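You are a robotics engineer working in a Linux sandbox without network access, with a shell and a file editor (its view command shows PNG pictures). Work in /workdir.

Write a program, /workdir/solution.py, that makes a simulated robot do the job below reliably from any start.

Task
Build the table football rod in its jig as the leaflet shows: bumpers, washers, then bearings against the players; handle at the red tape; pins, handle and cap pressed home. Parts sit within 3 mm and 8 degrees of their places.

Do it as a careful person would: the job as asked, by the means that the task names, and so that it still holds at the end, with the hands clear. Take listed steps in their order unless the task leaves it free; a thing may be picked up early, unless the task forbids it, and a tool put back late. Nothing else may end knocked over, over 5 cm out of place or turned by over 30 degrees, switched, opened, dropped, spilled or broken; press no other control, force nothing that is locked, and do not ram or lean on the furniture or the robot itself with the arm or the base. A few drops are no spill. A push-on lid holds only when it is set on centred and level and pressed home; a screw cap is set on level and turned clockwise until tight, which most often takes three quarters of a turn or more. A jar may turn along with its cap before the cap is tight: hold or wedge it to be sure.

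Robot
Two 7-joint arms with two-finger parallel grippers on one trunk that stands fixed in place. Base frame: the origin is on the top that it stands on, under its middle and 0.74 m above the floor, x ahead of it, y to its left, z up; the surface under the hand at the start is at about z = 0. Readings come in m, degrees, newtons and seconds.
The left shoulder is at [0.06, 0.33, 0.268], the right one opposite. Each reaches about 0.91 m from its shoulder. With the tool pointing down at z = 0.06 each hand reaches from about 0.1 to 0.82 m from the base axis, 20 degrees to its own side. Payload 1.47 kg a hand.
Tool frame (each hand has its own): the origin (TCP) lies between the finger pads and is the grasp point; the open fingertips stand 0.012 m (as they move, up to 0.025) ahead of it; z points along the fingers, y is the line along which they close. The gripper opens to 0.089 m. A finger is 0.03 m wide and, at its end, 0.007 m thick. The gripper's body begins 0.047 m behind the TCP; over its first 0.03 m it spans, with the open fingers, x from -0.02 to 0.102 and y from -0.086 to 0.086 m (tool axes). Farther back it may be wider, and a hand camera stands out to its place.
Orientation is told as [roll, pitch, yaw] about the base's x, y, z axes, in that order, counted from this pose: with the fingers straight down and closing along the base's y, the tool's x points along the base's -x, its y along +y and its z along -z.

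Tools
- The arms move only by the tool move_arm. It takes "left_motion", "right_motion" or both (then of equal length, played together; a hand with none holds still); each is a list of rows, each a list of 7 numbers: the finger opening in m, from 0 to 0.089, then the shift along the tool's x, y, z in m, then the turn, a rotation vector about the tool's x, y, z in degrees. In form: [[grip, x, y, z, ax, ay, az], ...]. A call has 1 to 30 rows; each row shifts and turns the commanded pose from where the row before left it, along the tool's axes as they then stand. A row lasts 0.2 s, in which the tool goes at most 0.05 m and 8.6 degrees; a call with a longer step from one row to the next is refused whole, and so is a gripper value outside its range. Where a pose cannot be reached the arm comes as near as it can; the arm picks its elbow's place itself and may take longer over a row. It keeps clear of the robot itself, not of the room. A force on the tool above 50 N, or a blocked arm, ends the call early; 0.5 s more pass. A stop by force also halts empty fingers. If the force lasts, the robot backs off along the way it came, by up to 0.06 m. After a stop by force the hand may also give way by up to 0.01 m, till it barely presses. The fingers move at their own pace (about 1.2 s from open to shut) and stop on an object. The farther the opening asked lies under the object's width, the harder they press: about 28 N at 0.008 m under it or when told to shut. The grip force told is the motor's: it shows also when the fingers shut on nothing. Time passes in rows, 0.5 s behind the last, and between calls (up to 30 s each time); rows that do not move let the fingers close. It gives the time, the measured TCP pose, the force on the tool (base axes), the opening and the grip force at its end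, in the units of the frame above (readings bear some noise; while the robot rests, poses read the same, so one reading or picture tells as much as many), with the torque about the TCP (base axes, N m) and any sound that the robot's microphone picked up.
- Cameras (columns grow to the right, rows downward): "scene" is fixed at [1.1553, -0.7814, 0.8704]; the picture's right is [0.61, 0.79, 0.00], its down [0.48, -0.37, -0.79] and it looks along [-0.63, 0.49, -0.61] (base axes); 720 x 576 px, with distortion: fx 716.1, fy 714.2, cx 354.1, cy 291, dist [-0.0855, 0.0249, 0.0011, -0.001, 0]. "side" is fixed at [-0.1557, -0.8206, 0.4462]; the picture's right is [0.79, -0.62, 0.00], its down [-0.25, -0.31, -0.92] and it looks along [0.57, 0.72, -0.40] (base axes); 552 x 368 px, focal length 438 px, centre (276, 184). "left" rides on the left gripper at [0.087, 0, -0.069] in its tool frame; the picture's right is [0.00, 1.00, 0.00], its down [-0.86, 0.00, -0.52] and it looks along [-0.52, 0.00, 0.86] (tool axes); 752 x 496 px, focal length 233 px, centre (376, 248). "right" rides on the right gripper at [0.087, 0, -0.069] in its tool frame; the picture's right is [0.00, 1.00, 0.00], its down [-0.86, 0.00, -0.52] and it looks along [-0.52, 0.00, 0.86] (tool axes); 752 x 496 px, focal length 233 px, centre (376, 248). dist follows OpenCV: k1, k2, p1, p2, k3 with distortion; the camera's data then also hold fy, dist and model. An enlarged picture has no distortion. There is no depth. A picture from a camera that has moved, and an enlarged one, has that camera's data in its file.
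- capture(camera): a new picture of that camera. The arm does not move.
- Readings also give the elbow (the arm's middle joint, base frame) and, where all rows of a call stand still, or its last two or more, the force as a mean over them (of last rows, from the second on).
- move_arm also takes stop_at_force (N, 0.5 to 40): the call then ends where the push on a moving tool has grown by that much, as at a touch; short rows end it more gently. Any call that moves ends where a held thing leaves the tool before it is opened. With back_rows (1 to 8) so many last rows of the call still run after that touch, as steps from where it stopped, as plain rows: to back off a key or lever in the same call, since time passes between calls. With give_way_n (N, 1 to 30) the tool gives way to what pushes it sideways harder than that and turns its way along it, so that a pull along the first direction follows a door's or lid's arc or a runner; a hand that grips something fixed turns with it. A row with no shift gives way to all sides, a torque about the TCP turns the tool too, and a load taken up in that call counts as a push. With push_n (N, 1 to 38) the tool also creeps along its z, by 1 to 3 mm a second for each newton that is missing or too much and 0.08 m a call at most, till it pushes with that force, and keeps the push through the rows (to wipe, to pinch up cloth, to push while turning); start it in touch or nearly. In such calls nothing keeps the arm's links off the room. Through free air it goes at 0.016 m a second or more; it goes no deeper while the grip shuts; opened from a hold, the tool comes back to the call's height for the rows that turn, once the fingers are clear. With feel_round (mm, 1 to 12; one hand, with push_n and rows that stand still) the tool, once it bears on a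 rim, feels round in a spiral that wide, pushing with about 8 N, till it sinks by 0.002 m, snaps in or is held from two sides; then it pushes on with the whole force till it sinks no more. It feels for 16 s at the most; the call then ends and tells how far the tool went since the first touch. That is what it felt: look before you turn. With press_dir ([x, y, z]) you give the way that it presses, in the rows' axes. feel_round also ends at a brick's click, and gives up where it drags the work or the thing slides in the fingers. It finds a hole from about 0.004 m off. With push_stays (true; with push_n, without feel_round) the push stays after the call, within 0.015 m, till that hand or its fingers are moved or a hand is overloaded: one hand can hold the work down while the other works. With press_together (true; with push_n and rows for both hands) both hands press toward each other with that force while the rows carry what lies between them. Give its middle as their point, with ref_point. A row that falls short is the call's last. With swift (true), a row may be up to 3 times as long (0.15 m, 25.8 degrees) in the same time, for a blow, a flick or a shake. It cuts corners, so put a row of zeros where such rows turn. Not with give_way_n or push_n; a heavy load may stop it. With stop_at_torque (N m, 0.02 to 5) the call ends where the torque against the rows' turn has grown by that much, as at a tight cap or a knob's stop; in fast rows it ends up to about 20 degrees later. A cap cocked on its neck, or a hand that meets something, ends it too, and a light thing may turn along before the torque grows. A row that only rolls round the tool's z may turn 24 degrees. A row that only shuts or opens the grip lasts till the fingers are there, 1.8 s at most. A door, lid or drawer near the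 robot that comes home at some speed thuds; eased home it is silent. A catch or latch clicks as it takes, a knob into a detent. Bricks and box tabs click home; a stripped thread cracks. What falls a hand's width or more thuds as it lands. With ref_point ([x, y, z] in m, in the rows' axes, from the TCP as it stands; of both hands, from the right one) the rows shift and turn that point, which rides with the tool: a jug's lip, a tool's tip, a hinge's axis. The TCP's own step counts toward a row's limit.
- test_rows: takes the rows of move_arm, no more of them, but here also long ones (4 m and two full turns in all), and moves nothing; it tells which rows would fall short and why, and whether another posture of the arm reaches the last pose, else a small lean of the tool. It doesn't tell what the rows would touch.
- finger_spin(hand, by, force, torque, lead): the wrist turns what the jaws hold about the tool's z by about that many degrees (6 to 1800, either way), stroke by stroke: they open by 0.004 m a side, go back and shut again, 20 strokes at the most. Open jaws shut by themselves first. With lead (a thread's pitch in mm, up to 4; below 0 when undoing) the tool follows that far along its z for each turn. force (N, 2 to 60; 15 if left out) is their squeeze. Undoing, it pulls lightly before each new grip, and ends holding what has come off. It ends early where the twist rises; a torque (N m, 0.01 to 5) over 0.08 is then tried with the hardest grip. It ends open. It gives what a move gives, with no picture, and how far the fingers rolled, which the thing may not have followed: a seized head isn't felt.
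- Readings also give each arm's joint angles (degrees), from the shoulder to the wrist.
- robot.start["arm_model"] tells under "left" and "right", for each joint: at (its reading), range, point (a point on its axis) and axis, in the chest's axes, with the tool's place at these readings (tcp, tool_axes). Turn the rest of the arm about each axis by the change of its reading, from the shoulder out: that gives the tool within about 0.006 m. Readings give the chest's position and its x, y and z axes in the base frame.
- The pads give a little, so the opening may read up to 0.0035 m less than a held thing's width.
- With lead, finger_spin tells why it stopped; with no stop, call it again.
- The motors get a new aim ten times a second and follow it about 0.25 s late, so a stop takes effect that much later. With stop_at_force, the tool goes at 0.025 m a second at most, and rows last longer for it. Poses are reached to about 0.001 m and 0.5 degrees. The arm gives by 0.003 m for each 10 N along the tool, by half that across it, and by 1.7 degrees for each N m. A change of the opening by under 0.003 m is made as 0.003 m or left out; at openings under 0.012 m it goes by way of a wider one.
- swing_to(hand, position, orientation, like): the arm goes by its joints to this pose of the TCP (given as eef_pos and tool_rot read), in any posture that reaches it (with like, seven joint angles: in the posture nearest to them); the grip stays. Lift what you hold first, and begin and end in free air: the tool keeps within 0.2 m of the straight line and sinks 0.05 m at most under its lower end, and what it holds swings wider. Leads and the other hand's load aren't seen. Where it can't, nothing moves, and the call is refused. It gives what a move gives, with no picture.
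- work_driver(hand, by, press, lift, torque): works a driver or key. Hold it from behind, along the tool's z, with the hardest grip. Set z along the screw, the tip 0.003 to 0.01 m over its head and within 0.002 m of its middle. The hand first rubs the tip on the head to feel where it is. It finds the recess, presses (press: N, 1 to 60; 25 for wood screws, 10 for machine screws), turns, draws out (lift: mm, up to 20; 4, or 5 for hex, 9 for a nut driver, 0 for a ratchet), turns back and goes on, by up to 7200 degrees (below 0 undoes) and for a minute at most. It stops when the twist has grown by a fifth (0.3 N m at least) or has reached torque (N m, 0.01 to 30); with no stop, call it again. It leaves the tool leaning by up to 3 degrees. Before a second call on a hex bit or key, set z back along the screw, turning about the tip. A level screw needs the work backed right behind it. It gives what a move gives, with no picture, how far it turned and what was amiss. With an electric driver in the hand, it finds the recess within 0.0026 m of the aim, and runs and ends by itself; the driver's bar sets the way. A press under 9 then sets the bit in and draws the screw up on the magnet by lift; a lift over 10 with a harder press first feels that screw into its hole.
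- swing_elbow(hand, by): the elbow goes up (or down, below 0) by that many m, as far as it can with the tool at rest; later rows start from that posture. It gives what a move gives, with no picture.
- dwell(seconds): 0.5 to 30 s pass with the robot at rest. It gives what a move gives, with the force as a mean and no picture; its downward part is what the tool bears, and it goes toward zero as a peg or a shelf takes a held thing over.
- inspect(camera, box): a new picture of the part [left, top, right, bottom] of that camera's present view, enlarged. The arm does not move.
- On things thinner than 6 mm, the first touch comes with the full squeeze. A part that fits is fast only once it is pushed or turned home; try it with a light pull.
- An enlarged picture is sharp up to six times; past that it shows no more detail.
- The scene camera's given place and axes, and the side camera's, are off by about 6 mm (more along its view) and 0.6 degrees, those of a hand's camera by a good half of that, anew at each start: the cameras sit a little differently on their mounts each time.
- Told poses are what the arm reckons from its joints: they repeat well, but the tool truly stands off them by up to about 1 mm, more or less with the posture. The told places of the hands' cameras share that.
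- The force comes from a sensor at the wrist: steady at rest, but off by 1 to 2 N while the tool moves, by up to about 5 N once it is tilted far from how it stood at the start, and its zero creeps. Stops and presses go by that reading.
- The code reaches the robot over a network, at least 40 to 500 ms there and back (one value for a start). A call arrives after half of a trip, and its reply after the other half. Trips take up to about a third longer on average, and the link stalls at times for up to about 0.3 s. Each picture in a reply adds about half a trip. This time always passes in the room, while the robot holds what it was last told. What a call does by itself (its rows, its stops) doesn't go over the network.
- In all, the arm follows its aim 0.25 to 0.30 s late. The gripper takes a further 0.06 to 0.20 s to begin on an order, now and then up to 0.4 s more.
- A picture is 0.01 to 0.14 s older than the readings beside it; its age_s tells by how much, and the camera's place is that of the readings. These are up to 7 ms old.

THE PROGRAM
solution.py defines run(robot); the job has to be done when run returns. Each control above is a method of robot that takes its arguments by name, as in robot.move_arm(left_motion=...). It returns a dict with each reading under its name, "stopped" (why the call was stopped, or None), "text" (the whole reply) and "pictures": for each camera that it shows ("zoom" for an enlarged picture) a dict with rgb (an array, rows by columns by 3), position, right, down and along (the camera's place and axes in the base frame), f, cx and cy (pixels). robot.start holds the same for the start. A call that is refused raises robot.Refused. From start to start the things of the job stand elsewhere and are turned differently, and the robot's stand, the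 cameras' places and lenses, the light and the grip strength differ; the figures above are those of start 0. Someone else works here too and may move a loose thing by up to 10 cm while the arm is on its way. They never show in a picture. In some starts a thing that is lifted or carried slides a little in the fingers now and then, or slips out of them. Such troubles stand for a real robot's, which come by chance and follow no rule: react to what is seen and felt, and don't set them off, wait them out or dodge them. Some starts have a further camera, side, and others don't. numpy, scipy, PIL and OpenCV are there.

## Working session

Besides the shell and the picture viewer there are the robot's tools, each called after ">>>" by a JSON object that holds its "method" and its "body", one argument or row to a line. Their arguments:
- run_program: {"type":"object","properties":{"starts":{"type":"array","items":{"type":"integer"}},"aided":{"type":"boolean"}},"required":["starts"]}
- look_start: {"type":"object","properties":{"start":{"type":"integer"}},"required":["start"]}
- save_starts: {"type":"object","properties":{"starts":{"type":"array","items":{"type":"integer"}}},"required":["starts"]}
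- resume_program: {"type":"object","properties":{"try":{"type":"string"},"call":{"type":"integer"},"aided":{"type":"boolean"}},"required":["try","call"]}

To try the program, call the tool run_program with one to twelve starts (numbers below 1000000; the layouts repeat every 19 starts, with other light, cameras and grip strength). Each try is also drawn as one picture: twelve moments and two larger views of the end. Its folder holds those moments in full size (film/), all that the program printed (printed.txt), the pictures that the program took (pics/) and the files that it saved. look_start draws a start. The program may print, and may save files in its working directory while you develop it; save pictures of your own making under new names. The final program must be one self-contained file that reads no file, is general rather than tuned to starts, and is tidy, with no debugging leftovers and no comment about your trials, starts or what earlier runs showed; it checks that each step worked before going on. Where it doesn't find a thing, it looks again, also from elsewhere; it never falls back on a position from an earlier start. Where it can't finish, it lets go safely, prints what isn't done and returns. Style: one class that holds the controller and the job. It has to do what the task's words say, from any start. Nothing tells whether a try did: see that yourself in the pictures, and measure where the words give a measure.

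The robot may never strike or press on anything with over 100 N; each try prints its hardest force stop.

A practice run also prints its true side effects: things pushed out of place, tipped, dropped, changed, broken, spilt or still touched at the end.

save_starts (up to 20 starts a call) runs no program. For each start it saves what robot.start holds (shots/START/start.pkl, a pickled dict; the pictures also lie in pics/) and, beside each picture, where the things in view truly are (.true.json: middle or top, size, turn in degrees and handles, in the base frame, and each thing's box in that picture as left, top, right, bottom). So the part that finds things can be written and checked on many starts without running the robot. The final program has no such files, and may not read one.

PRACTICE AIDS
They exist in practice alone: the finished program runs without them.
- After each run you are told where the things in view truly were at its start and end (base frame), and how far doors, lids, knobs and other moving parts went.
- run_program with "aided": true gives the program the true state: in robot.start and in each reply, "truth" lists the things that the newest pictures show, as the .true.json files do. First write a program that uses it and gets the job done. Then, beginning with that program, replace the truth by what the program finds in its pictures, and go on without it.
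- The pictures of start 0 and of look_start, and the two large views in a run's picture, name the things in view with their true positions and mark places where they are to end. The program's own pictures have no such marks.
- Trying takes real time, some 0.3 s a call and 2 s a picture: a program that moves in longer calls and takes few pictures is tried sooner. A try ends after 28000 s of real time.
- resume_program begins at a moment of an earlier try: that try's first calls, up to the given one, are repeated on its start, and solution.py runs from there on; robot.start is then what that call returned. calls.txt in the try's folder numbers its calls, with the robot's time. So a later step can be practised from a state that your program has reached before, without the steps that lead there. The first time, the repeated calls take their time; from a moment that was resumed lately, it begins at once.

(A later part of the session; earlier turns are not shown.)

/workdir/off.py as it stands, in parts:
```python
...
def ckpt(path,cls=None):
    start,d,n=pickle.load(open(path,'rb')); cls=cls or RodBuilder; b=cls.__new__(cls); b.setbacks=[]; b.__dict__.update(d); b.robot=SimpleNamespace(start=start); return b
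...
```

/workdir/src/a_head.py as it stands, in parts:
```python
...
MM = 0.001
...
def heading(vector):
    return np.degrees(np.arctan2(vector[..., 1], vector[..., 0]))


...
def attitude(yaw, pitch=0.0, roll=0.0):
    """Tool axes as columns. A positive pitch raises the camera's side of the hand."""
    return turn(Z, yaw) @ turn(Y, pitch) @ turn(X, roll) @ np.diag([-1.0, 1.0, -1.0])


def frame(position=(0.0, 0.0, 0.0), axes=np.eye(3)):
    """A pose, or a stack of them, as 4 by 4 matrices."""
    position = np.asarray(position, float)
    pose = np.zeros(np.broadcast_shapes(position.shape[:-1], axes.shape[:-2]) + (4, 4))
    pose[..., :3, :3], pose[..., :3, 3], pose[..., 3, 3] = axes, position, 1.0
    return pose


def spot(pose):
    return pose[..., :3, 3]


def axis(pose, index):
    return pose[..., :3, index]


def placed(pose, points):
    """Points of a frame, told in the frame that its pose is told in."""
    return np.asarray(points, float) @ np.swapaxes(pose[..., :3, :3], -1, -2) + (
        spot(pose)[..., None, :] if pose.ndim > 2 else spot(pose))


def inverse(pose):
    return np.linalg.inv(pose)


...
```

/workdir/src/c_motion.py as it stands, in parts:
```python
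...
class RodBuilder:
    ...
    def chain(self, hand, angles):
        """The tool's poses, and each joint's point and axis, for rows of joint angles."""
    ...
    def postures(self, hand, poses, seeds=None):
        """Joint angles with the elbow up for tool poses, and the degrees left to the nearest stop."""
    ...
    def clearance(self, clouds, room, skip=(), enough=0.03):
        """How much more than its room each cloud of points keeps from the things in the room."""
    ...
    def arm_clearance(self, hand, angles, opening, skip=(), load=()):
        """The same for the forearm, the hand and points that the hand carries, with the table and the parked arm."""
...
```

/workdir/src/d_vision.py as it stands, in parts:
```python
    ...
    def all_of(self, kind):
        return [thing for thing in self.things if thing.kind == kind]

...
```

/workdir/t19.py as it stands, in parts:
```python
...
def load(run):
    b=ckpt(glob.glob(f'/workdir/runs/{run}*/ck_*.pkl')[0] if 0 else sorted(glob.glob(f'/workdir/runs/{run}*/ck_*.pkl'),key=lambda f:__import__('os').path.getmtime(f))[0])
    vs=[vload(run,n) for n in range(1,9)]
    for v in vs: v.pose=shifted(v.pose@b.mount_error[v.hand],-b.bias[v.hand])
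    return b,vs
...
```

```bash
cd /workdir; cat c.sh vw.py ed.py off.py; ls runs | tail -8; W=170 ./c.sh 057_start271 "CHECKPOINT ck_chest_1" "CHECKPOINT ck_chest_2" | grep -v "travel\|swing" | head -90
```

```text
#!/bin/bash
# c.sh RUN FROM TO : compact log between two patterns
sed -n "/$2/,/$3/p" /workdir/runs/$1*/log.txt | grep -v 'inspect\|pic [0-9]' | sed -e 's/play<//; s/move_all<//; s/move<//; s/shift<//; s/stops so far.*//; s/stopped in row \([0-9]*\) ([a-z]* hand): the force on the tool changed.*/r\1/; s/{.stop_at_force.: \([0-9.]*\)}/<\1N>/; s/<logged//; s/<insist//g; s/, /,/g; s/-0\.0\([],]\)/0\1/g; s/\([[,]\)0\.0\([],]\)/\10\2/g; s/^\([0-9]*\) [0-9]*s /\1 /' | cut -c1-${W:-150}
# vw.py RUN n n n [-c cols] : views with the fitted outlines (each fit its own tile), 'r' suffix = raw
from off import *
run=sys.argv[1]; F=fits_of(run) if glob.glob(f'/workdir/runs/{run}*/fits.pkl') else []; ims=[];L=[]; cols=4; w=320
for a in sys.argv[2:]:
    if a[0]=='c': cols=int(a[1:]); continue
    if a[0]=='w': w=int(a[1:]); continue
    n=int(a.rstrip('rl')); v=vload(run,n); fs=[f for f in F if f[0]==n]
    if a.endswith('l'): fs=fs[-1:]
    if a.endswith('r') or not fs: ims.append(v.d['rgb']); L.append(n); continue
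    for f in fs: ims.append(overlay(v,[(f[1],f[3])])); L.append('%d %s %.2f'%(n,f[1],f[4]))
sheet(ims,cols,w,labels=L)
def sub(path,a,b,n=1):
    path='/workdir/'+path; s=open(path).read(); assert a in s,(path,a); open(path,'w').write(s.replace(a,b,n))
def between(path,a,b,new):
    path='/workdir/'+path; s=open(path).read(); i=s.index(a); j=s.index(b,i+1) if b else len(s); open(path,'w').write(s[:i]+new+s[j:])
# offline: a builder on a saved start
import glob,pickle,time,sys
for _f in sorted(glob.glob('/workdir/src/[a-y]_*.py')): _src=globals().get('_src','')+open(_f).read()
exec(compile(_src,'/workdir/solution.py','exec'))
np.set_printoptions(precision=4,suppress=True,linewidth=160)
def builder(s=0): return RodBuilder(SimpleNamespace(start=pickle.load(open(f'/workdir/shots/{s}/start.pkl','rb'))))
def ckpt(path,cls=None):
    start,d,n=pickle.load(open(path,'rb')); cls=cls or RodBuilder; b=cls.__new__(cls); b.setbacks=[]; b.__dict__.update(d); b.robot=SimpleNamespace(start=start); return b
from PIL import Image
def overlay(view,items,size=None,crop=None):
    im=np.clip(view.smooth,0,255).astype(np.uint8).copy(); k=2; im=cv2.resize(im,None,fx=k,fy=k,interpolation=cv2.INTER_CUBIC); allp=[]
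    for it in items:
        kind,pose=it[:2]; e=outline(view,kind,pose,it[2] if len(it)>2 else ())
        if not len(e.points): continue
        p=(project(view,placed(pose,e.points))+.5)*k-.5; allp.append(p)
        for q in p: cv2.circle(im,tuple(np.round(q*8).astype(int)),12,(0,255,0),-1,cv2.LINE_AA,3)
    if crop and allp:
        p=np.concatenate(allp); c=(p.min(0)+p.max(0))/2; r=(p.max(0)-p.min(0)).max()*crop/2+10
        im=cv2.warpAffine(im,np.array([[200/r,0,200-c[0]*200/r],[0,200/r,200-c[1]*200/r]]),(400,400),flags=cv2.INTER_AREA)
    return im
def sheet(ims,cols,w,name='m0',labels=None):
    h=int(max(i.shape[0]*w/i.shape[1] for i in ims)); M=np.zeros((h*((len(ims)+cols-1)//cols),w*cols,3),np.uint8)
    for j,i in enumerate(ims):
        i=cv2.resize(i,(w,int(i.shape[0]*w/i.shape[1])),interpolation=cv2.INTER_AREA)
        if labels: cv2.putText(i,str(labels[j]),(3,14),0,.45,(0,255,255),1,cv2.LINE_AA)
        M[h*(j//cols):h*(j//cols)+i.shape[0],w*(j%cols):w*(j%cols+1)]=i
    Image.fromarray(M).save(f'/workdir/pics/{name}.png')
def unslim(d):
    v=make_view(dict(rgb=d['rgb'],f=d['f'],cx=d['centre'][0]+.5,cy=d['centre'][1]+.5),d['pose'],[(d['tool'],p) for p in finger_pieces(d['width'])],d['hand']); return v
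def data(s):
    D=pickle.load(open(glob.glob(f'/workdir/runs/01[09]_start{s}/data.pkl')[0],'rb'))
    if 'tiles' in D:
        c=[t for t in D['truth'] if t['name']=='player rod'][0]['centre'][1]
        return [make_view(p,told_pose(p),[],h) for i,(h,p) in enumerate(D['tiles']) if i%3!=1],[make_view(p,told_pose(p),[],h) for h,p in D['cal']],c
    return [unslim(d) for d in D['survey']],[unslim(d) for d in D['cal']],D['c']
SETS=(1,6,16,105,106,111,20,14,4,37)
def vload(run,n):
    d=pickle.load(open(glob.glob(f'/workdir/runs/{run}*/v{n:03d}.pkl')[0],'rb')); d['rgb']=cv2.imdecode(d['rgb'],1); v=unslim(d); v.d=d; v.n=n; return v
def fits_of(run):
    out=[]; f=open(glob.glob(f'/workdir/runs/{run}*/fits.pkl')[0],'rb')
    while True:
        try: out.append(pickle.load(f))
        except EOFError: return out
def big(v,kind,pose,r=0.022,at=None,gamma=.6,cut=0,draw=True):
    c=placed(pose,extent(kind)[0] if at is None else at); m=project(v,c); R=v.f*r/depth_of(v,c); k=300/R
    A=np.array([[k,0,300-m[0]*k],[0,k,300-m[1]*k]]); im=cv2.warpAffine(v.d['rgb'],A,(600,600),flags=cv2.INTER_CUBIC); im=(255*(im/255.)**gamma).astype(np.uint8)
    for part in DRAWINGS[kind]*draw:
        if depth_of(v,placed(pose,part.corners)).min()<.02: continue
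        p=project(v,placed(pose,part.corners))@A[:,:2].T+A[:,2]; h=cv2.convexHull((p*16).astype(np.int32)); cv2.polylines(im,[h],True,(0,255,0),1,cv2.LINE_AA,4)
    return im[:,cut:600-cut]
055_start229
056_start229
057_start267
057_start269
057_start271
057_start272
057_start275
057_start282
CHECKPOINT ck_chest_1 416
  PLAN chest 1 left via [140.   0.   0.] 1.01 w40 dem0.16
  PLAN chest 2 left direct 1.20 w30 dem0.00
  PLAN chest 3 left direct 1.20 w30 dem0.00
417 set_grip<pick<fetch<fit_chest  L p[309.2,-243.1,145.6] r[0,-2.9,90.2] F[0.1,-0.3,-0.2] w50.0/0   
   fit chest v[48] m0.76 [421.4,-1.5,0] h130.8 d [-0.2,1.2,0] [0,0.0,-0.3]
   fit chest v[48] m0.76 [421.4,-1.5,0] h130.8 d [-0.2,-0.3,0] [0,0.0,-0.3]
421 settle<pick  L p[421.0,-1.8,63.7] r[0,0.0,131.0] F[-0.2,-0.4,0] w50.0/0   
422 pick <4.0N> L p[421.2,-2.0,52.1] r[0,0.0,131.0] F[-0.3,-0.4,-0.4] w50.0/0   
423 settle<pick  L p[420.8,-1.7,52.3] r[0,0.1,131.0] F[-0.5,-0.3,-0.2] w50.0/0   
424 pick <4.0N> L p[420.7,-1.9,33.8] r[0,0.0,131.0] F[-0.1,-0.4,-0.3] w50.0/0   
425 settle<pick  L p[420.8,-2.0,34.0] r[0,0.1,131.0] F[0,-0.1,0] w50.0/0   
426 set_grip<pick<fetch<fit_chest  L p[420.8,-2.0,34.0] r[0,0.0,131.0] F[-0.1,-0.4,-0.1] w29.9/27   
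427 pick  L p[420.7,-1.4,46.1] r[0,0.1,131.0] F[-0.3,-0.1,-0.5] w29.9/28   
428 pick  L p[420.9,-1.9,83.9] r[0,0.1,131.0] F[-0.1,-0.8,-0.5] w29.9/27   
   fit chest v[49] m0.58 [308.9,-290.1,95.6] h0.4 d [0.4,-0.5,0.2] [-0.1,-0.3,-0.3]
   fit chest v[49] m0.59 [308.9,-290.1,95.7] h0.5 d [0.4,-0.5,0.1] [-0.1,-0.5,-0.4]
  INHAND chest ok [ 0.4 -0.5  0.2] 0.4
432 settle<bring  L p[310.5,-288.8,94.0] r[-0.2,0.2,-0.5] F[-0.3,-0.1,-0.6] w29.9/28   
433 settle  L p[310.6,-288.8,94.1] r[-0.2,0.1,-0.4] F[0.1,-0.4,-0.6] w29.9/27   
434 settle  L p[310.5,-288.7,93.0] r[-0.2,0.1,-0.5] F[0.1,-0.3,-0.4] w29.9/27   
435 settle  L p[310.6,-288.8,93.2] r[-0.2,0.1,-0.4] F[0.1,-0.2,-0.7] w29.9/27   
436 settle  L p[311.6,-290.3,94.1] r[-0.2,0.1,-0.4] F[-0.1,-0.3,-0.4] w29.9/27   
437 settle  L p[310.7,-288.8,93.5] r[-0.2,0.1,-0.5] F[0,-0.5,-0.5] w29.9/28   
438 feel_down <3.0N> L p[310.4,-289.1,85.7] r[-0.2,0.1,-0.5] F[-0.2,-0.1,0.2] w29.9/28  STOP r8
   above 6.0
439 fit_chest  L p[309.3,-288.8,85.7] r[-0.1,0.2,-0.5] F[0,-0.4,-0.5] w29.9/27   
440 feel_down <4.0N> L p[309.4,-289.5,80.0] r[-0.1,0.1,-0.4] F[-0.5,-0.1,2.4] w29.9/27   
   above 0.3
441 set_grip<release<fit_chest  L p[308.7,-288.6,78.3] r[-0.1,0,-0.5] F[-0.3,-0.5,-0.3] w40.0/0   
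442 release  L p[309.8,-288.3,93.6] r[-0.2,0,-0.4] F[-0.3,-0.5,-0.3] w40.0/0   
443 release  L p[309.2,-288.7,128.7] r[-0.2,0,-0.4] F[-0.3,-0.2,-0.6] w40.0/0   
   fit chest v[50] m0.74 [309.5,-286.4,45.7] h0.7 d [0.3,2.9,0.2] [0.1,-0.1,0.9]
   fit chest v[50] m0.74 [309.5,-286.3,45.7] h0.7 d [0.3,0,0.2] [0.3,-0.1,0.9]
STEP chest 1 False snaps 0
  PLAN chest 1 left via [140.   0.   0.] -0.12 w40 dem0.27
  PLAN chest 2 left direct 0.42 w30 dem0.00
  PLAN chest 3 left via [140.   0.   0.] -0.12 w30 dem0.00
445 set_grip<pick<fetch<fit_chest  L p[309.8,-289.3,128.7] r[-0.1,0.2,-0.5] F[0,-0.6,-0.2] w50.0/0   
   fit chest v[51] m0.75 [309.5,-286.5,45.7] h0.9 d [0,-0.1,0] [0,0,0.1]
   fit chest v[51] m0.75 [309.5,-286.5,45.7] h0.9 d [0,-0.1,0] [0,0,0.1]
449 settle<pick  L p[308.9,-286.6,109.8] r[-0.1,0.2,0.5] F[0.1,-0.1,0.2] w50.0/0   
450 pick <4.0N> L p[309.2,-286.7,97.9] r[-0.1,0.2,0.5] F[0,-0.5,-0.3] w50.0/0   
451 settle<pick  L p[309.2,-286.6,97.8] r[-0.1,0.2,0.5] F[0,-0.5,-0.2] w50.0/0   
452 pick <4.0N> L p[308.9,-286.4,79.7] r[-0.1,0.2,0.5] F[-0.1,-0.4,-0.2] w50.0/0   
453 settle<pick  L p[309.0,-286.4,80.0] r[-0.1,0.2,0.5] F[0,-0.4,0] w50.0/0   
454 set_grip<pick<fetch<fit_chest  L p[309.0,-286.5,80.0] r[-0.1,0.2,1.0] F[-0.4,-0.3,0.1] w29.9/28   
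455 pick  L p[309.2,-286.9,92.2] r[-0.1,0.2,1.0] F[-0.2,-0.1,-0.5] w29.9/27   
456 pick  L p[309.0,-286.4,129.7] r[-0.1,0.2,1.0] F[-0.1,0.1,-0.6] w29.9/28   
   fit chest v[52] m0.58 [309.5,-290.1,95.7] h0.2 d [0,-0.4,-0.4] [-0.1,-0.1,-0.2]
   fit chest v[52] m0.59 [309.3,-290.1,96.0] h0.3 d [0.1,-0.4,-0.7] [-0.1,-0.3,-0.3]
  INHAND chest ok [-0.  -0.4 -0.4] 0.3
460 settle<bring  L p[310.0,-289.0,93.7] r[-0.2,0.2,-0.5] F[-0.3,-0.1,-0.6] w29.9/27   
461 settle  L p[310.1,-289.1,93.6] r[-0.1,0.2,-0.5] F[0.1,0.1,-0.4] w29.9/27   
462 feel_down <3.0N> L p[310.5,-289.3,85.7] r[-0.1,0.2,-0.5] F[-0.3,0.4,0.4] w29.9/28  STOP r8
   above 6.3
463 fit_chest  L p[308.6,-289.5,86.1] r[-0.1,0.2,-0.5] F[0,0.0,-0.5] w29.9/28   
464 feel_down <4.0N> L p[309.0,-290.2,79.9] r[-0.2,0.2,-0.5] F[-0.4,0.6,2.9] w29.9/27   
   above 0.5
465 set_grip<release<fit_chest  L p[308.5,-289.4,78.2] r[-0.1,0.2,-0.5] F[-0.2,-0.3,1.9] w40.0/0   
466 release  L p[308.9,-289.5,92.2] r[-0.2,0.2,-0.5] F[0.3,-0.1,-0.5] w40.0/0   
467 release  L p[308.6,-289.2,126.6] r[-0.2,0.2,-0.5] F[-0.1,-0.2,-0.6] w40.0/0   
   fit chest v[53] m0.12 [309.8,-289.8,45.5] h-0.1 d [0.6,-0.5,0] [0,-0.1,0.1]
   fit chest v[53] m0.73 [309.7,-285.9,45.7] h0.8 d [0.5,0.4,0.2] [0.2,-0.2,1.0]
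STEP chest 1 False snaps 0
  PLAN chest 1 left via [140.   0.   0.] -0.13 w40 dem0.27
  PLAN chest 2 left direct 0.43 w30 dem0.00
  PLAN chest 3 left via [140.   0.   0.] -0.13 w30 dem0.00
469 set_grip<pick<fetch<fit_chest  L p[308.7,-289.0,127.1] r[-0.1,0.2,-0.5] F[0.1,-0.1,-0.2] w50.0/0   
   fit chest v[54] m0.74 [309.8,-285.8,45.7] h0.9 d [0.1,0.1,0] [0,0.0,0.1]
   fit chest v[54] m0.74 [309.8,-285.8,45.7] h0.9 d [0.1,0.1,0] [0,0.0,0.1]
473 settle<pick  L p[309.2,-285.5,109.7] r[0,0.2,1.0] F[-0.1,-0.5,-0.2] w50.0/0   
474 settle  L p[309.2,-285.6,110.0] r[0,0.2,1.0] F[-0.2,-0.5,-0.4] w50.0/0   
475 settle  L p[310.2,-286.9,110.3] r[0,0.2,1.0] F[0,-0.3,-0.4] w50.0/0   
476 settle  L p[309.1,-285.7,109.7] r[0,0.2,1.0] F[0,-0.3,-0.4] w50.0/0   
477 pick <4.0N> L p[309.2,-286.3,97.2] r[0,0.2,1.0] F[0,-0.2,-0.2] w50.0/0   
478 settle<pick  L p[309.2,-286.2,97.5] r[0,0.2,1.0] F[0,0.0,-0.2] w50.0/0   
479 pick <4.0N> L p[309.3,-286.1,80.1] r[0,0.2,1.0] F[-0.1,-0.4,-0.4] w50.0/0   
480 settle<pick  L p[309.3,-286.1,80.3] r[0,0.2,1.0] F[0,-0.3,-0.1] w50.0/0   
481 set_grip<pick<fetch<fit_chest  L p[309.3,-286.1,80.3] r[0,0.2,1.0] F[-0.2,-0.1,-0.2] w29.9/28   
482 pick  L p[309.5,-286.3,92.6] r[0,0.2,1.0] F[0,-0.1,-0.7] w29.9/27   
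483 pick  L p[309.2,-285.8,130.0] r[0,0.3,1.0] F[0.3,-0.3,-0.4] w29.9/28   
   fit chest v[55] m0.55 [309.0,-289.6,95.5] h0.3 d [0.1,-0.5,-0.2] [-0.1,-0.2,-0.3]
   fit chest v[55] m0.56 [308.9,-289.6,95.7] h0.5 d [0.2,-0.6,-0.4] [-0.1,-0.4,-0.5]
  INHAND chest ok [ 0.1 -0.5 -0.2] 0.4
487 settle<bring  L p[310.5,-288.4,93.3] r[-0.4,0.4,-0.5] F[-0.2,-0.3,-0.6] w29.9/27   
488 settle  L p[310.4,-288.6,93.8] r[-0.5,0.4,-0.5] F[0,-0.1,-0.4] w29.9/27   
489 feel_down <3.0N> L p[310.4,-289.3,86.0] r[-0.5,0.4,-0.5] F[0,-0.1,0.1] w29.9/27  STOP r8
   above 6.1
490 fit_chest  L p[308.7,-288.6,86.4] r[-0.5,0.3,-0.5] F[0.5,-0.2,-0.5] w29.9/27   
```

```bash
cd /workdir; python3 vw.py 057_start271 49l 50l 52l 53l c4 w380; grep -h -A3 "above 0\.\|above 1\.\|above -0\." runs/057_start2{67,69,82,71}/log.txt | grep -B2 "release<fit_chest" | grep "feel_down\|set_grip" | cut -c1-140 | head -30
```

```text
330 540s play<set_grip<release<fit_chest<logged  L p[309.7, -239.8, 77.9] r[-0.1, 0.1, -0.2] F[-0.7, 0.2, 0.5] w40.0/0   
354 582s play<set_grip<release<fit_chest<logged  L p[310.3, -240.0, 77.2] r[0.1, 0.1, 180.0] F[-0.3, -0.2, 0.4] w40.0/0   
420 683s play<set_grip<release<fit_chest<logged  L p[310.4, -71.6, 79.5] r[-0.1, 0.1, -179.8] F[-0.5, 0.3, -0.2] w40.0/0   
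479 762s play<set_grip<release<fit_chest<logged  L p[310.0, 99.9, 79.5] r[-0.1, 0.0, 180.0] F[-0.3, 0.3, -0.4] w40.0/0   
338 571s play<set_grip<release<fit_chest<logged  L p[308.6, -239.5, 77.5] r[-0.1, 0.0, -0.3] F[0.3, -0.3, 2.6] w40.0/0   
371 620s play<set_grip<release<fit_chest<logged  L p[309.7, -240.2, 79.7] r[-0.1, 0.1, 0.2] F[-0.4, 0.8, 0.4] w40.0/0   
404 666s play<set_grip<release<fit_chest<logged  L p[309.2, -69.8, 77.8] r[0.0, 0.0, -0.2] F[-0.5, 0.2, 0.2] w40.0/0   
460 750s play<set_grip<release<fit_chest<logged  L p[310.0, 100.5, 79.9] r[0.0, 0.0, 0.0] F[-0.1, 0.4, -0.1] w40.0/0   
322 562s play<set_grip<release<fit_chest<logged  L p[309.2, -239.7, 78.7] r[0.1, -0.1, 0.0] F[0.2, -0.5, 0.3] w40.0/0   
357 616s play<set_grip<release<fit_chest<logged  L p[309.5, -70.7, 79.5] r[-0.1, 0.1, -0.1] F[0.4, -0.5, 0.2] w40.0/0   
385 655s play<set_grip<release<fit_chest<logged  L p[309.3, 100.1, 80.5] r[-0.1, 0.0, 0.2] F[0.0, -0.2, 0.2] w40.0/0   
441 648s play<set_grip<release<fit_chest<logged  L p[308.7, -288.6, 78.3] r[-0.1, 0.0, -0.5] F[-0.3, -0.5, -0.3] w40.0/0   
465 684s play<set_grip<release<fit_chest<logged  L p[308.5, -289.4, 78.2] r[-0.1, 0.2, -0.5] F[-0.2, -0.3, 1.9] w40.0/0   
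492 724s play<set_grip<release<fit_chest<logged  L p[308.8, -289.1, 78.2] r[-0.4, 0.3, -0.5] F[-0.2, -0.2, 0.9] w40.0/0   
534 783s play<set_grip<release<fit_chest<logged  L p[308.8, -290.6, 80.3] r[0.3, 0.2, 179.9] F[0.1, -0.2, -0.1] w40.0/0   
559 822s play<set_grip<release<fit_chest<logged  L p[309.0, -118.3, 77.6] r[0.0, -0.1, -0.5] F[0.0, 0.2, 1.5] w40.0/1   
593 871s play<set_grip<release<fit_chest<logged  R p[310.2, -118.9, 79.6] r[0.2, 0.2, 179.8] F[0.0, -0.3, -0.1] w40.0/0   
645 946s play<set_grip<release<fit_chest<logged  L p[309.9, 50.4, 80.1] r[-0.3, 0.2, -0.5] F[0.5, 0.1, -0.1] w40.0/0   
```

View /workdir/pics/m0.png

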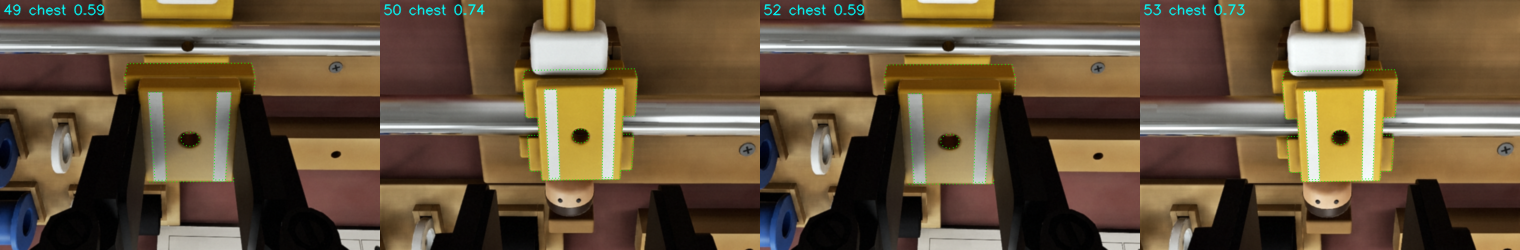

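```bash
cd /workdir; grep -h "INHAND" runs/05[2-7]*/log.txt | awk '{k=$2; a=$NF; n[k]++; if(a>4)b[k]++; if(a>8)c[k]++; if(a>15)d[k]++} END{for(k in n)print k,n[k],b[k]+0,c[k]+0,d[k]+0}'; for r in 054_start233 057_start269 057_start275; do grep -B4 "leant" runs/$r/log.txt | sed -e 's/play<//; s/move_all<//; s/move<//; s/shift<//' | cut -c1-230 | tail -5; echo; done; grep -h "leant" runs/057_start269/*.txt | cut -c1-400 | head
```

```text
cap 20 0 0 0
chest 69 0 0 0
washer 33 0 0 0
bumper 35 0 0 0
bearing 32 0 0 0
pin 111 13 12 11
handle 16 0 0 0
player 65 1 1 1
   above 1.7
462 669s set_pin {'stop_at_force': 10.0} L p[324.4, -275.1, 79.0] r[-1.5, 82.9, 43.2] F[0.5, 1.5, 3.5] w11.5/20   
463 670s set_grip<release<set_pin<fit_pin  L p[324.9, -275.2, 77.5] r[-1.4, 82.9, 43.4] F[1.3, 0.1, 0.7] w23.7/0   
464 672s release  L p[334.5, -264.3, 79.0] r[-1.4, 82.9, 43.4] F[0.8, 0.0, 0.1] w23.7/0   
465 672s release  L p[352.3, -247.2, 82.5] r[-1.8, 82.9, 43.0] F[0.8, 0.0, -0.4] w23.7/0   the left wrist leant on something, up to 5 N

500 816s set_pin {'stop_at_force': 10.0} L p[327.9, -230.5, 82.5] r[1.2, 74.8, 31.0] F[-1.1, 1.2, 3.4] w11.5/14   
501 818s set_grip<release<set_pin<fit_pin  L p[327.8, -230.7, 81.4] r[-0.3, 74.5, 29.6] F[-0.4, -0.9, 2.0] w23.5/0   
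502 819s release  L p[340.6, -222.9, 84.5] r[0.0, 74.4, 29.9] F[-0.8, 0.0, 0.2] w24.1/0   
503 820s release  L p[360.2, -211.4, 91.8] r[0.6, 74.6, 30.5] F[-1.2, 0.0, 0.8] w24.1/0   
504 821s set_pin  L p[360.7, -211.0, 141.6] r[0.7, 74.6, 30.7] F[-1.0, 0.3, 0.4] w24.1/0   the left wrist leant on something, up to 4 N

   above 1.2
1074 2187s set_pin {'stop_at_force': 10.0} L p[327.2, -229.3, 82.2] r[-2.4, 75.3, 27.6] F[0.0, 1.9, 0.7] w11.5/14   
1075 2188s set_grip<release<set_pin<fit_pin  L p[327.1, -229.3, 81.1] r[-2.3, 75.3, 27.6] F[0.3, 0.8, -1.5] w24.0/0   
1076 2190s release  L p[339.5, -221.4, 85.1] r[-2.5, 75.2, 27.4] F[-0.1, 1.1, -1.9] w24.0/0   
1077 2191s release  L p[360.1, -209.6, 90.8] r[-2.2, 75.3, 27.7] F[0.3, 1.1, -2.0] w24.0/0   the left wrist leant on something, up to 4 N

504 821s play<move_all<move<shift<set_pin  L p[360.7, -211.0, 141.6] r[0.7, 74.6, 30.7] F[-1.0, 0.3, 0.4] w24.1/0   the left wrist leant on something, up to 4 N
```

```bash
cd /workdir; cat > t25.py <<'E'
from off import *
for run,poses in (('054_start233',[([324.9,-275.2,77.5],[-1.4,82.9,43.4]),([352.3,-247.2,82.5],[-1.8,82.9,43.0])]),('057_start269',[([327.8,-230.7,81.4],[-0.3,74.5,29.6]),([360.2,-211.4,91.8],[0.6,74.6,30.5]),([360.7,-211.0,141.6],[0.7,74.6,30.7])]),('057_start275',[([360.1,-209.6,90.8],[-2.2,75.3,27.7])])):
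    b=ckpt(f'runs/{run}/ck_pin_2.pkl'); L=b.all_of('leaflet')[0]; print(run,'leaflet',spot(L.pose),heading(axis(L.pose,0)))
    for p,r in poses:
        T=frame(np.array(p)*MM,attitude(r[2],r[1],r[0])); q=b.postures('left',T[None])[0]
        tool,pts,_=b.chain('left',q); print(' ',q.round()[0],'wrist',(pts[0,5]*1e3).round(),'local',(placed(inverse(L.pose),pts[0,5])*1e3).round(),'clr',b.arm_clearance('left',q,0.024,b.all_of('pin'))*1e3, 'tcp-wrist',np.linalg.norm(pts[0,5]-spot(T)), b.clearance(pts[0,5][None,None],0.0,(),0.2))
E
python3 t25.py; grep -h "swing<travel<carry<set_pin" runs/057_start269/log.txt | cut -c1-200 | head -4; ls runs/057_start269/; grep -i -h "leaflet" runs/057_start269/printed.txt | head -3; python3 -c "
import pickle;s=pickle.load(open('/workdir/shots/0/start.pkl','rb'));print(s['arm_model']['left'])"
```

```text
054_start233 leaflet [ 0.5101 -0.1022  0.    ] -1.3465991623480487
  [  45.   60.    0.   78.   85.   85. -138.] wrist [458. -72. 164.] local [-53.  29. 164.] clr [0.5593] tcp-wrist 0.2581750921359648 [0.1264]
  [  41.   60.    0.   78.   82.   87. -138.] wrist [485. -43. 169.] local [-26.  58. 169.] clr [-12.401] tcp-wrist 0.2581750838057066 [0.1055]
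057_start269 leaflet [ 0.5158 -0.0702  0.    ] -0.29100412652974744
  [  43.   61.    0.   70.   67.   92. -134.] wrist [494. -72. 198.] local [-21.  -2. 198.] clr [2.0643] tcp-wrist 0.2581723486618973 [0.1155]
  [  39.   63.    0.   65.   65.   96. -132.] wrist [527. -51. 206.] local [ 11.  19. 206.] clr [-21.3428] tcp-wrist 0.2581714333525255 [0.0916]
  [  39.   57.    0.   68.   65.   98. -129.] wrist [526. -47. 253.] local [ 10.  23. 253.] clr [2.7451] tcp-wrist 0.2581699730976213 [0.1148]
057_start275 leaflet [ 0.5121 -0.0498  0.    ] -0.6978711141538989
  [  39.   63.    0.   65.   65.   97. -133.] wrist [528. -48. 203.] local [ 16.   2. 203.] clr [-27.1287] tcp-wrist 0.25822136519386796 [0.0857]
488 797s swing<travel<carry<set_pin<fit_pin  L p[428.1, -57.0, 76.9] r[0.0, -8.0, 119.7] F[-0.4, 0.3, -0.1] w11.5/14 q[46, 28, 1, 103, -3, 56, -11]  
491 800s swing<travel<carry<set_pin<fit_pin  L p[428.8, -56.8, 117.7] r[0.0, -8.0, 119.7] F[0.1, 0.9, -0.3] w11.5/14 q[46, 25, 2, 101, -3, 62, -12]  
492 802s swing<travel<carry<set_pin<fit_pin  L p[288.1, -23.0, 160.6] r[34.7, 14.3, 83.9] F[-0.4, 0.5, -0.2] w11.5/14 q[37, 11, 4, 118, 30, 76, -73]  
493 805s swing<travel<carry<set_pin<fit_pin  L p[327.9, -230.6, 178.8] r[-0.3, 73.6, 29.6] F[-0.7, 0.5, -0.3] w11.5/14 q[41, 50, 3, 74, 65, 94, -127]  
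calls.txt
ck_bearings.pkl
ck_bumpers.pkl
ck_chest_1.pkl
ck_chest_2.pkl
ck_chest_3.pkl
ck_handle_and_cap.pkl
ck_last_look.pkl
ck_pin_1.pkl
ck_pin_2.pkl
ck_pin_3.pkl
ck_player_1.pkl
ck_player_2.pkl
ck_player_3.pkl
ck_rod.pkl
ck_room_at_the_ends.pkl
ck_room_for_the_players.pkl
ck_room_for_the_rod.pkl
ck_washers.pkl
end.pkl
film
film.png
fits.pkl
log.txt
pics
printed.txt
solution.py
v001.pkl
v002.pkl
v003.pkl
v004.pkl
v005.pkl
v006.pkl
v007.pkl
v008.pkl
v009.pkl
v010.pkl
v011.pkl
v012.pkl
v013.pkl
v014.pkl
v015.pkl
v016.pkl
v017.pkl
v018.pkl
v019.pkl
v020.pkl
v021.pkl
v022.pkl
v023.pkl
v024.pkl
v025.pkl
v026.pkl
v027.pkl
v028.pkl
v029.pkl
v030.pkl
v031.pkl
v032.pkl
v033.pkl
v034.pkl
v035.pkl
v036.pkl
v037.pkl
v038.pkl
v039.pkl
v040.pkl
v041.pkl
v042.pkl
v043.pkl
v044.pkl
v045.pkl
v046.pkl
v047.pkl
v048.pkl
v049.pkl
v050.pkl
v051.pkl
v052.pkl
v053.pkl
v054.pkl
v055.pkl
v056.pkl
v057.pkl
v058.pkl
v059.pkl
v060.pkl
v061.pkl
v062.pkl
v063.pkl
v064.pkl
v065.pkl
v066.pkl
v067.pkl
v068.pkl
v069.pkl
v070.pkl
v071.pkl
v072.pkl
v073.pkl
v074.pkl
v075.pkl
v076.pkl
v077.pkl
v078.pkl
v079.pkl
v080.pkl
v081.pkl
v082.pkl
v083.pkl
v084.pkl
v085.pkl
v086.pkl
v087.pkl
v088.pkl
v089.pkl
v090.pkl
v091.pkl
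v092.pkl
v093.pkl
v094.pkl
v095.pkl
v096.pkl
v097.pkl
v098.pkl
v099.pkl
v100.pkl
v101.pkl
v102.pkl
v103.pkl
v104.pkl
v105.pkl
v106.pkl
v107.pkl
v108.pkl
v109.pkl
v110.pkl
v111.pkl
v112.pkl
v113.pkl
v114.pkl
v115.pkl
{'at': [46.81, -13.67, -8.08, 118.57, -1.97, 75.0, -140.5], 'range': [[-175.0, 175.0], [-116.0, 118.0], [-175.0, 175.0], [-3.0, 181.0], [-175.0, 175.0], [-95.0, 178.0], [-175.0, 175.0]], 'point': [[0.06, 0.33, 0.0], [0.06, 0.33, 0.0], [0.0126, 0.3805, 0.2847], [0.0525, 0.3487, 0.297], [0.3251, 0.1277, 0.2831], [0.3251, 0.1277, 0.2831], [0.3838, 0.0795, 0.186]], 'axis': [[0.0, 0.0, -1.0], [0.7291, 0.6845, 0.0], [0.1618, -0.1723, -0.9717], [0.6284, 0.7772, -0.0332], [-0.7456, 0.6139, 0.2592], [0.6356, 0.772, 0.0], [0.0003, -0.0003, 1.0]], 'slides': [False, False, False, False, False, False, False], 'tcp': [0.3837, 0.0795, 0.0362], 'tool_axes': [[-1.0, -0.0006, 0.0003], [-0.0006, 1.0, 0.0003], [-0.0003, 0.0003, -1.0]]}
```

View /workdir/start0/pics/000_scene.png

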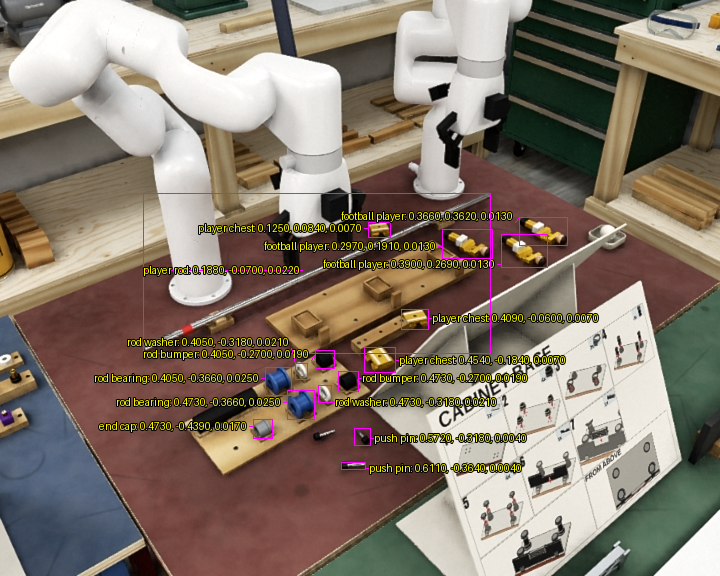

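```bash
cd /workdir; grep -n "DETECT\|FOUND\|SHOVE\|STEP\|fit pin" runs/057_start275/log.txt | sed -n '/STEP pin 2/,$p' | cut -c1-170 | tail -42; cat t22.py | head -40; cat dev_t.py
```

```text
1782:STEP pin 2 True snaps 2
1789:  DETECT pin [([218, -59, 6], -3, 0.85)]
1794:   fit pin v[215] m0.11 [229.8, -52.5, 6.5] h-64.0 d [0.1, 0.6, -0.0] [-0.0, 0.0, -4.0]
1820:  DETECT pin [([379, -84, 6], 97, 0.61), ([51, -18, 6], 97, 0.31)]
1829:   fit pin v[224] m0.40 [379.5, -83.8, 6.5] h98.1 d [-1.3, 0.2, -0.0] [-0.0, -0.0, -2.7]
1834:   fit pin v[225] m0.21 [52.8, -12.8, 6.5] h102.1 d [-0.1, -0.4, 0.0] [0.0, -0.0, 1.3]
1875:  DETECT pin [([379, -84, 6], 97, 0.62), ([52, -13, 6], 103, 0.29)]
1970:  DETECT pin [([379, -84, 6], 98, 0.45)]
exec(open('/workdir/t16.py').read().split("if __name__")[0])
for i in map(int,sys.argv[1].split(',')):
    b,t=case(i,len(sys.argv)>2); b.find_again=lambda t:None
    def shove(t,p): print('   shove',p.hand,(p.push*1e3).round(),'%.2f'%p.mark,axis(p.tool,2).round(2),heading(axis(p.tool,1)).round()); t.pose=shifted(t.pose,p.push)
    b.shove=shove
    t0=time.time(); r=b.free(t); print(i,'free',r,'%.0fs'%(time.time()-t0),'%.2f'%b.plan(t,*b.goals('pin',1)).mark,flush=True)
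def run(robot):
    b=restore(Dev,robot,glob.glob('/workdir/runs/054_start229*/ck_room_for_the_players.pkl')[0]); REC.b=b
    b.all_of('pin block')[0].pose=b.all_of('jig')[0].pose@frame([.1,-.075,0])
    t=min(b.all_of('pin'),key=lambda t:np.linalg.norm(spot(t.pose)[:2]*1e3-[411,-20])); out=[]
    b.find_again(t)
    for mode,op,ang in (('drag',0,0),('drag',0,180),('drag',.005,45),('drag',.005,225),('drag',0,90),('drag',.005,270),('shove',0,0),('shove',0,180),('shove',0,90)):
        push=turn(Z,ang+heading(axis(t.pose,0)))@X*.03; was=t.pose
        if not b.can_slide(t,push): push=-push; ang+=180
        if mode=='shove':
            p=b.plan_shove(t,push)
            if p.mark<=0: out.append('-'); continue
            b.shove(t,p)
        else:
            tools=frame(spot(t.pose)*[1,1,0]+Z*(.0125+tip_reach(op)),np.array([attitude(heading(axis(t.pose,0))+y) for y in (0,180)]))
            h,tool,m=b.handiest([tools,shifted(tools,push),shifted(tools,Z*HOVER)],op,[t]); b.park(OTHER[h]); b.set_grip(h,op); b.travel(h,shifted(tool,Z*HOVER))
            b.settle(h,shifted(tool,Z*.008)); b.shift(h,-Z*.012,step=.001,stop_at_force=2.5)
            b.shift(h,push,step=.003,push_n=4.0); b.shift(h,Z*HOVER); t.pose=shifted(t.pose,push)
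        b.find_again(t); d=spot(t.pose)-spot(was)
        out.append('%s %s %d: %.0f/%.0f h%.0f'%(mode,op,ang%360,d@unit(push)*1e3,np.cross(unit(push),d)[2]*1e3,wrap(heading(axis(t.pose,0))-heading(axis(was,0))))); b.robot.log('TEST',out[-1])
    print(out)
```

```bash
cd /workdir; ls runs | tr '\n' ' '
```

```text
002_start1 003_start0 004_start0 005_start0 006_start0 007_start0 008_start0 009_start0 010_start14 010_start20 010_start37 010_start4 012_start0 013_start0 014_start0 015_start0 016_start0 017_start0 018_start0 019_start1 019_start105 019_start106 019_start111 019_start16 019_start6 020_start0 021_start0 022_start0 023_start0 024_start0 025_start0 026_start0 027_start0 028_start0 029_start0 030_start0 031_start0 032_start0 033_start0 034_start0 035_start0 036_start0 037_start0 038_start0 039_start0 040_start0 041_start0 042_start0 043_start0 044_start0 045_start0 046_start0 047_start0 048_start0 049_start0 050_start201 050_start202 050_start204 050_start213 051_start204 052_start204 052_start211 052_start213 052_start215 053_start218 053_start219 053_start230 053_start234 054_start229 054_start232 054_start233 054_start237 054_start238 054_start249 055_start229 056_start229 057_start267 057_start269 057_start271 057_start272 057_start275 057_start282 
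```

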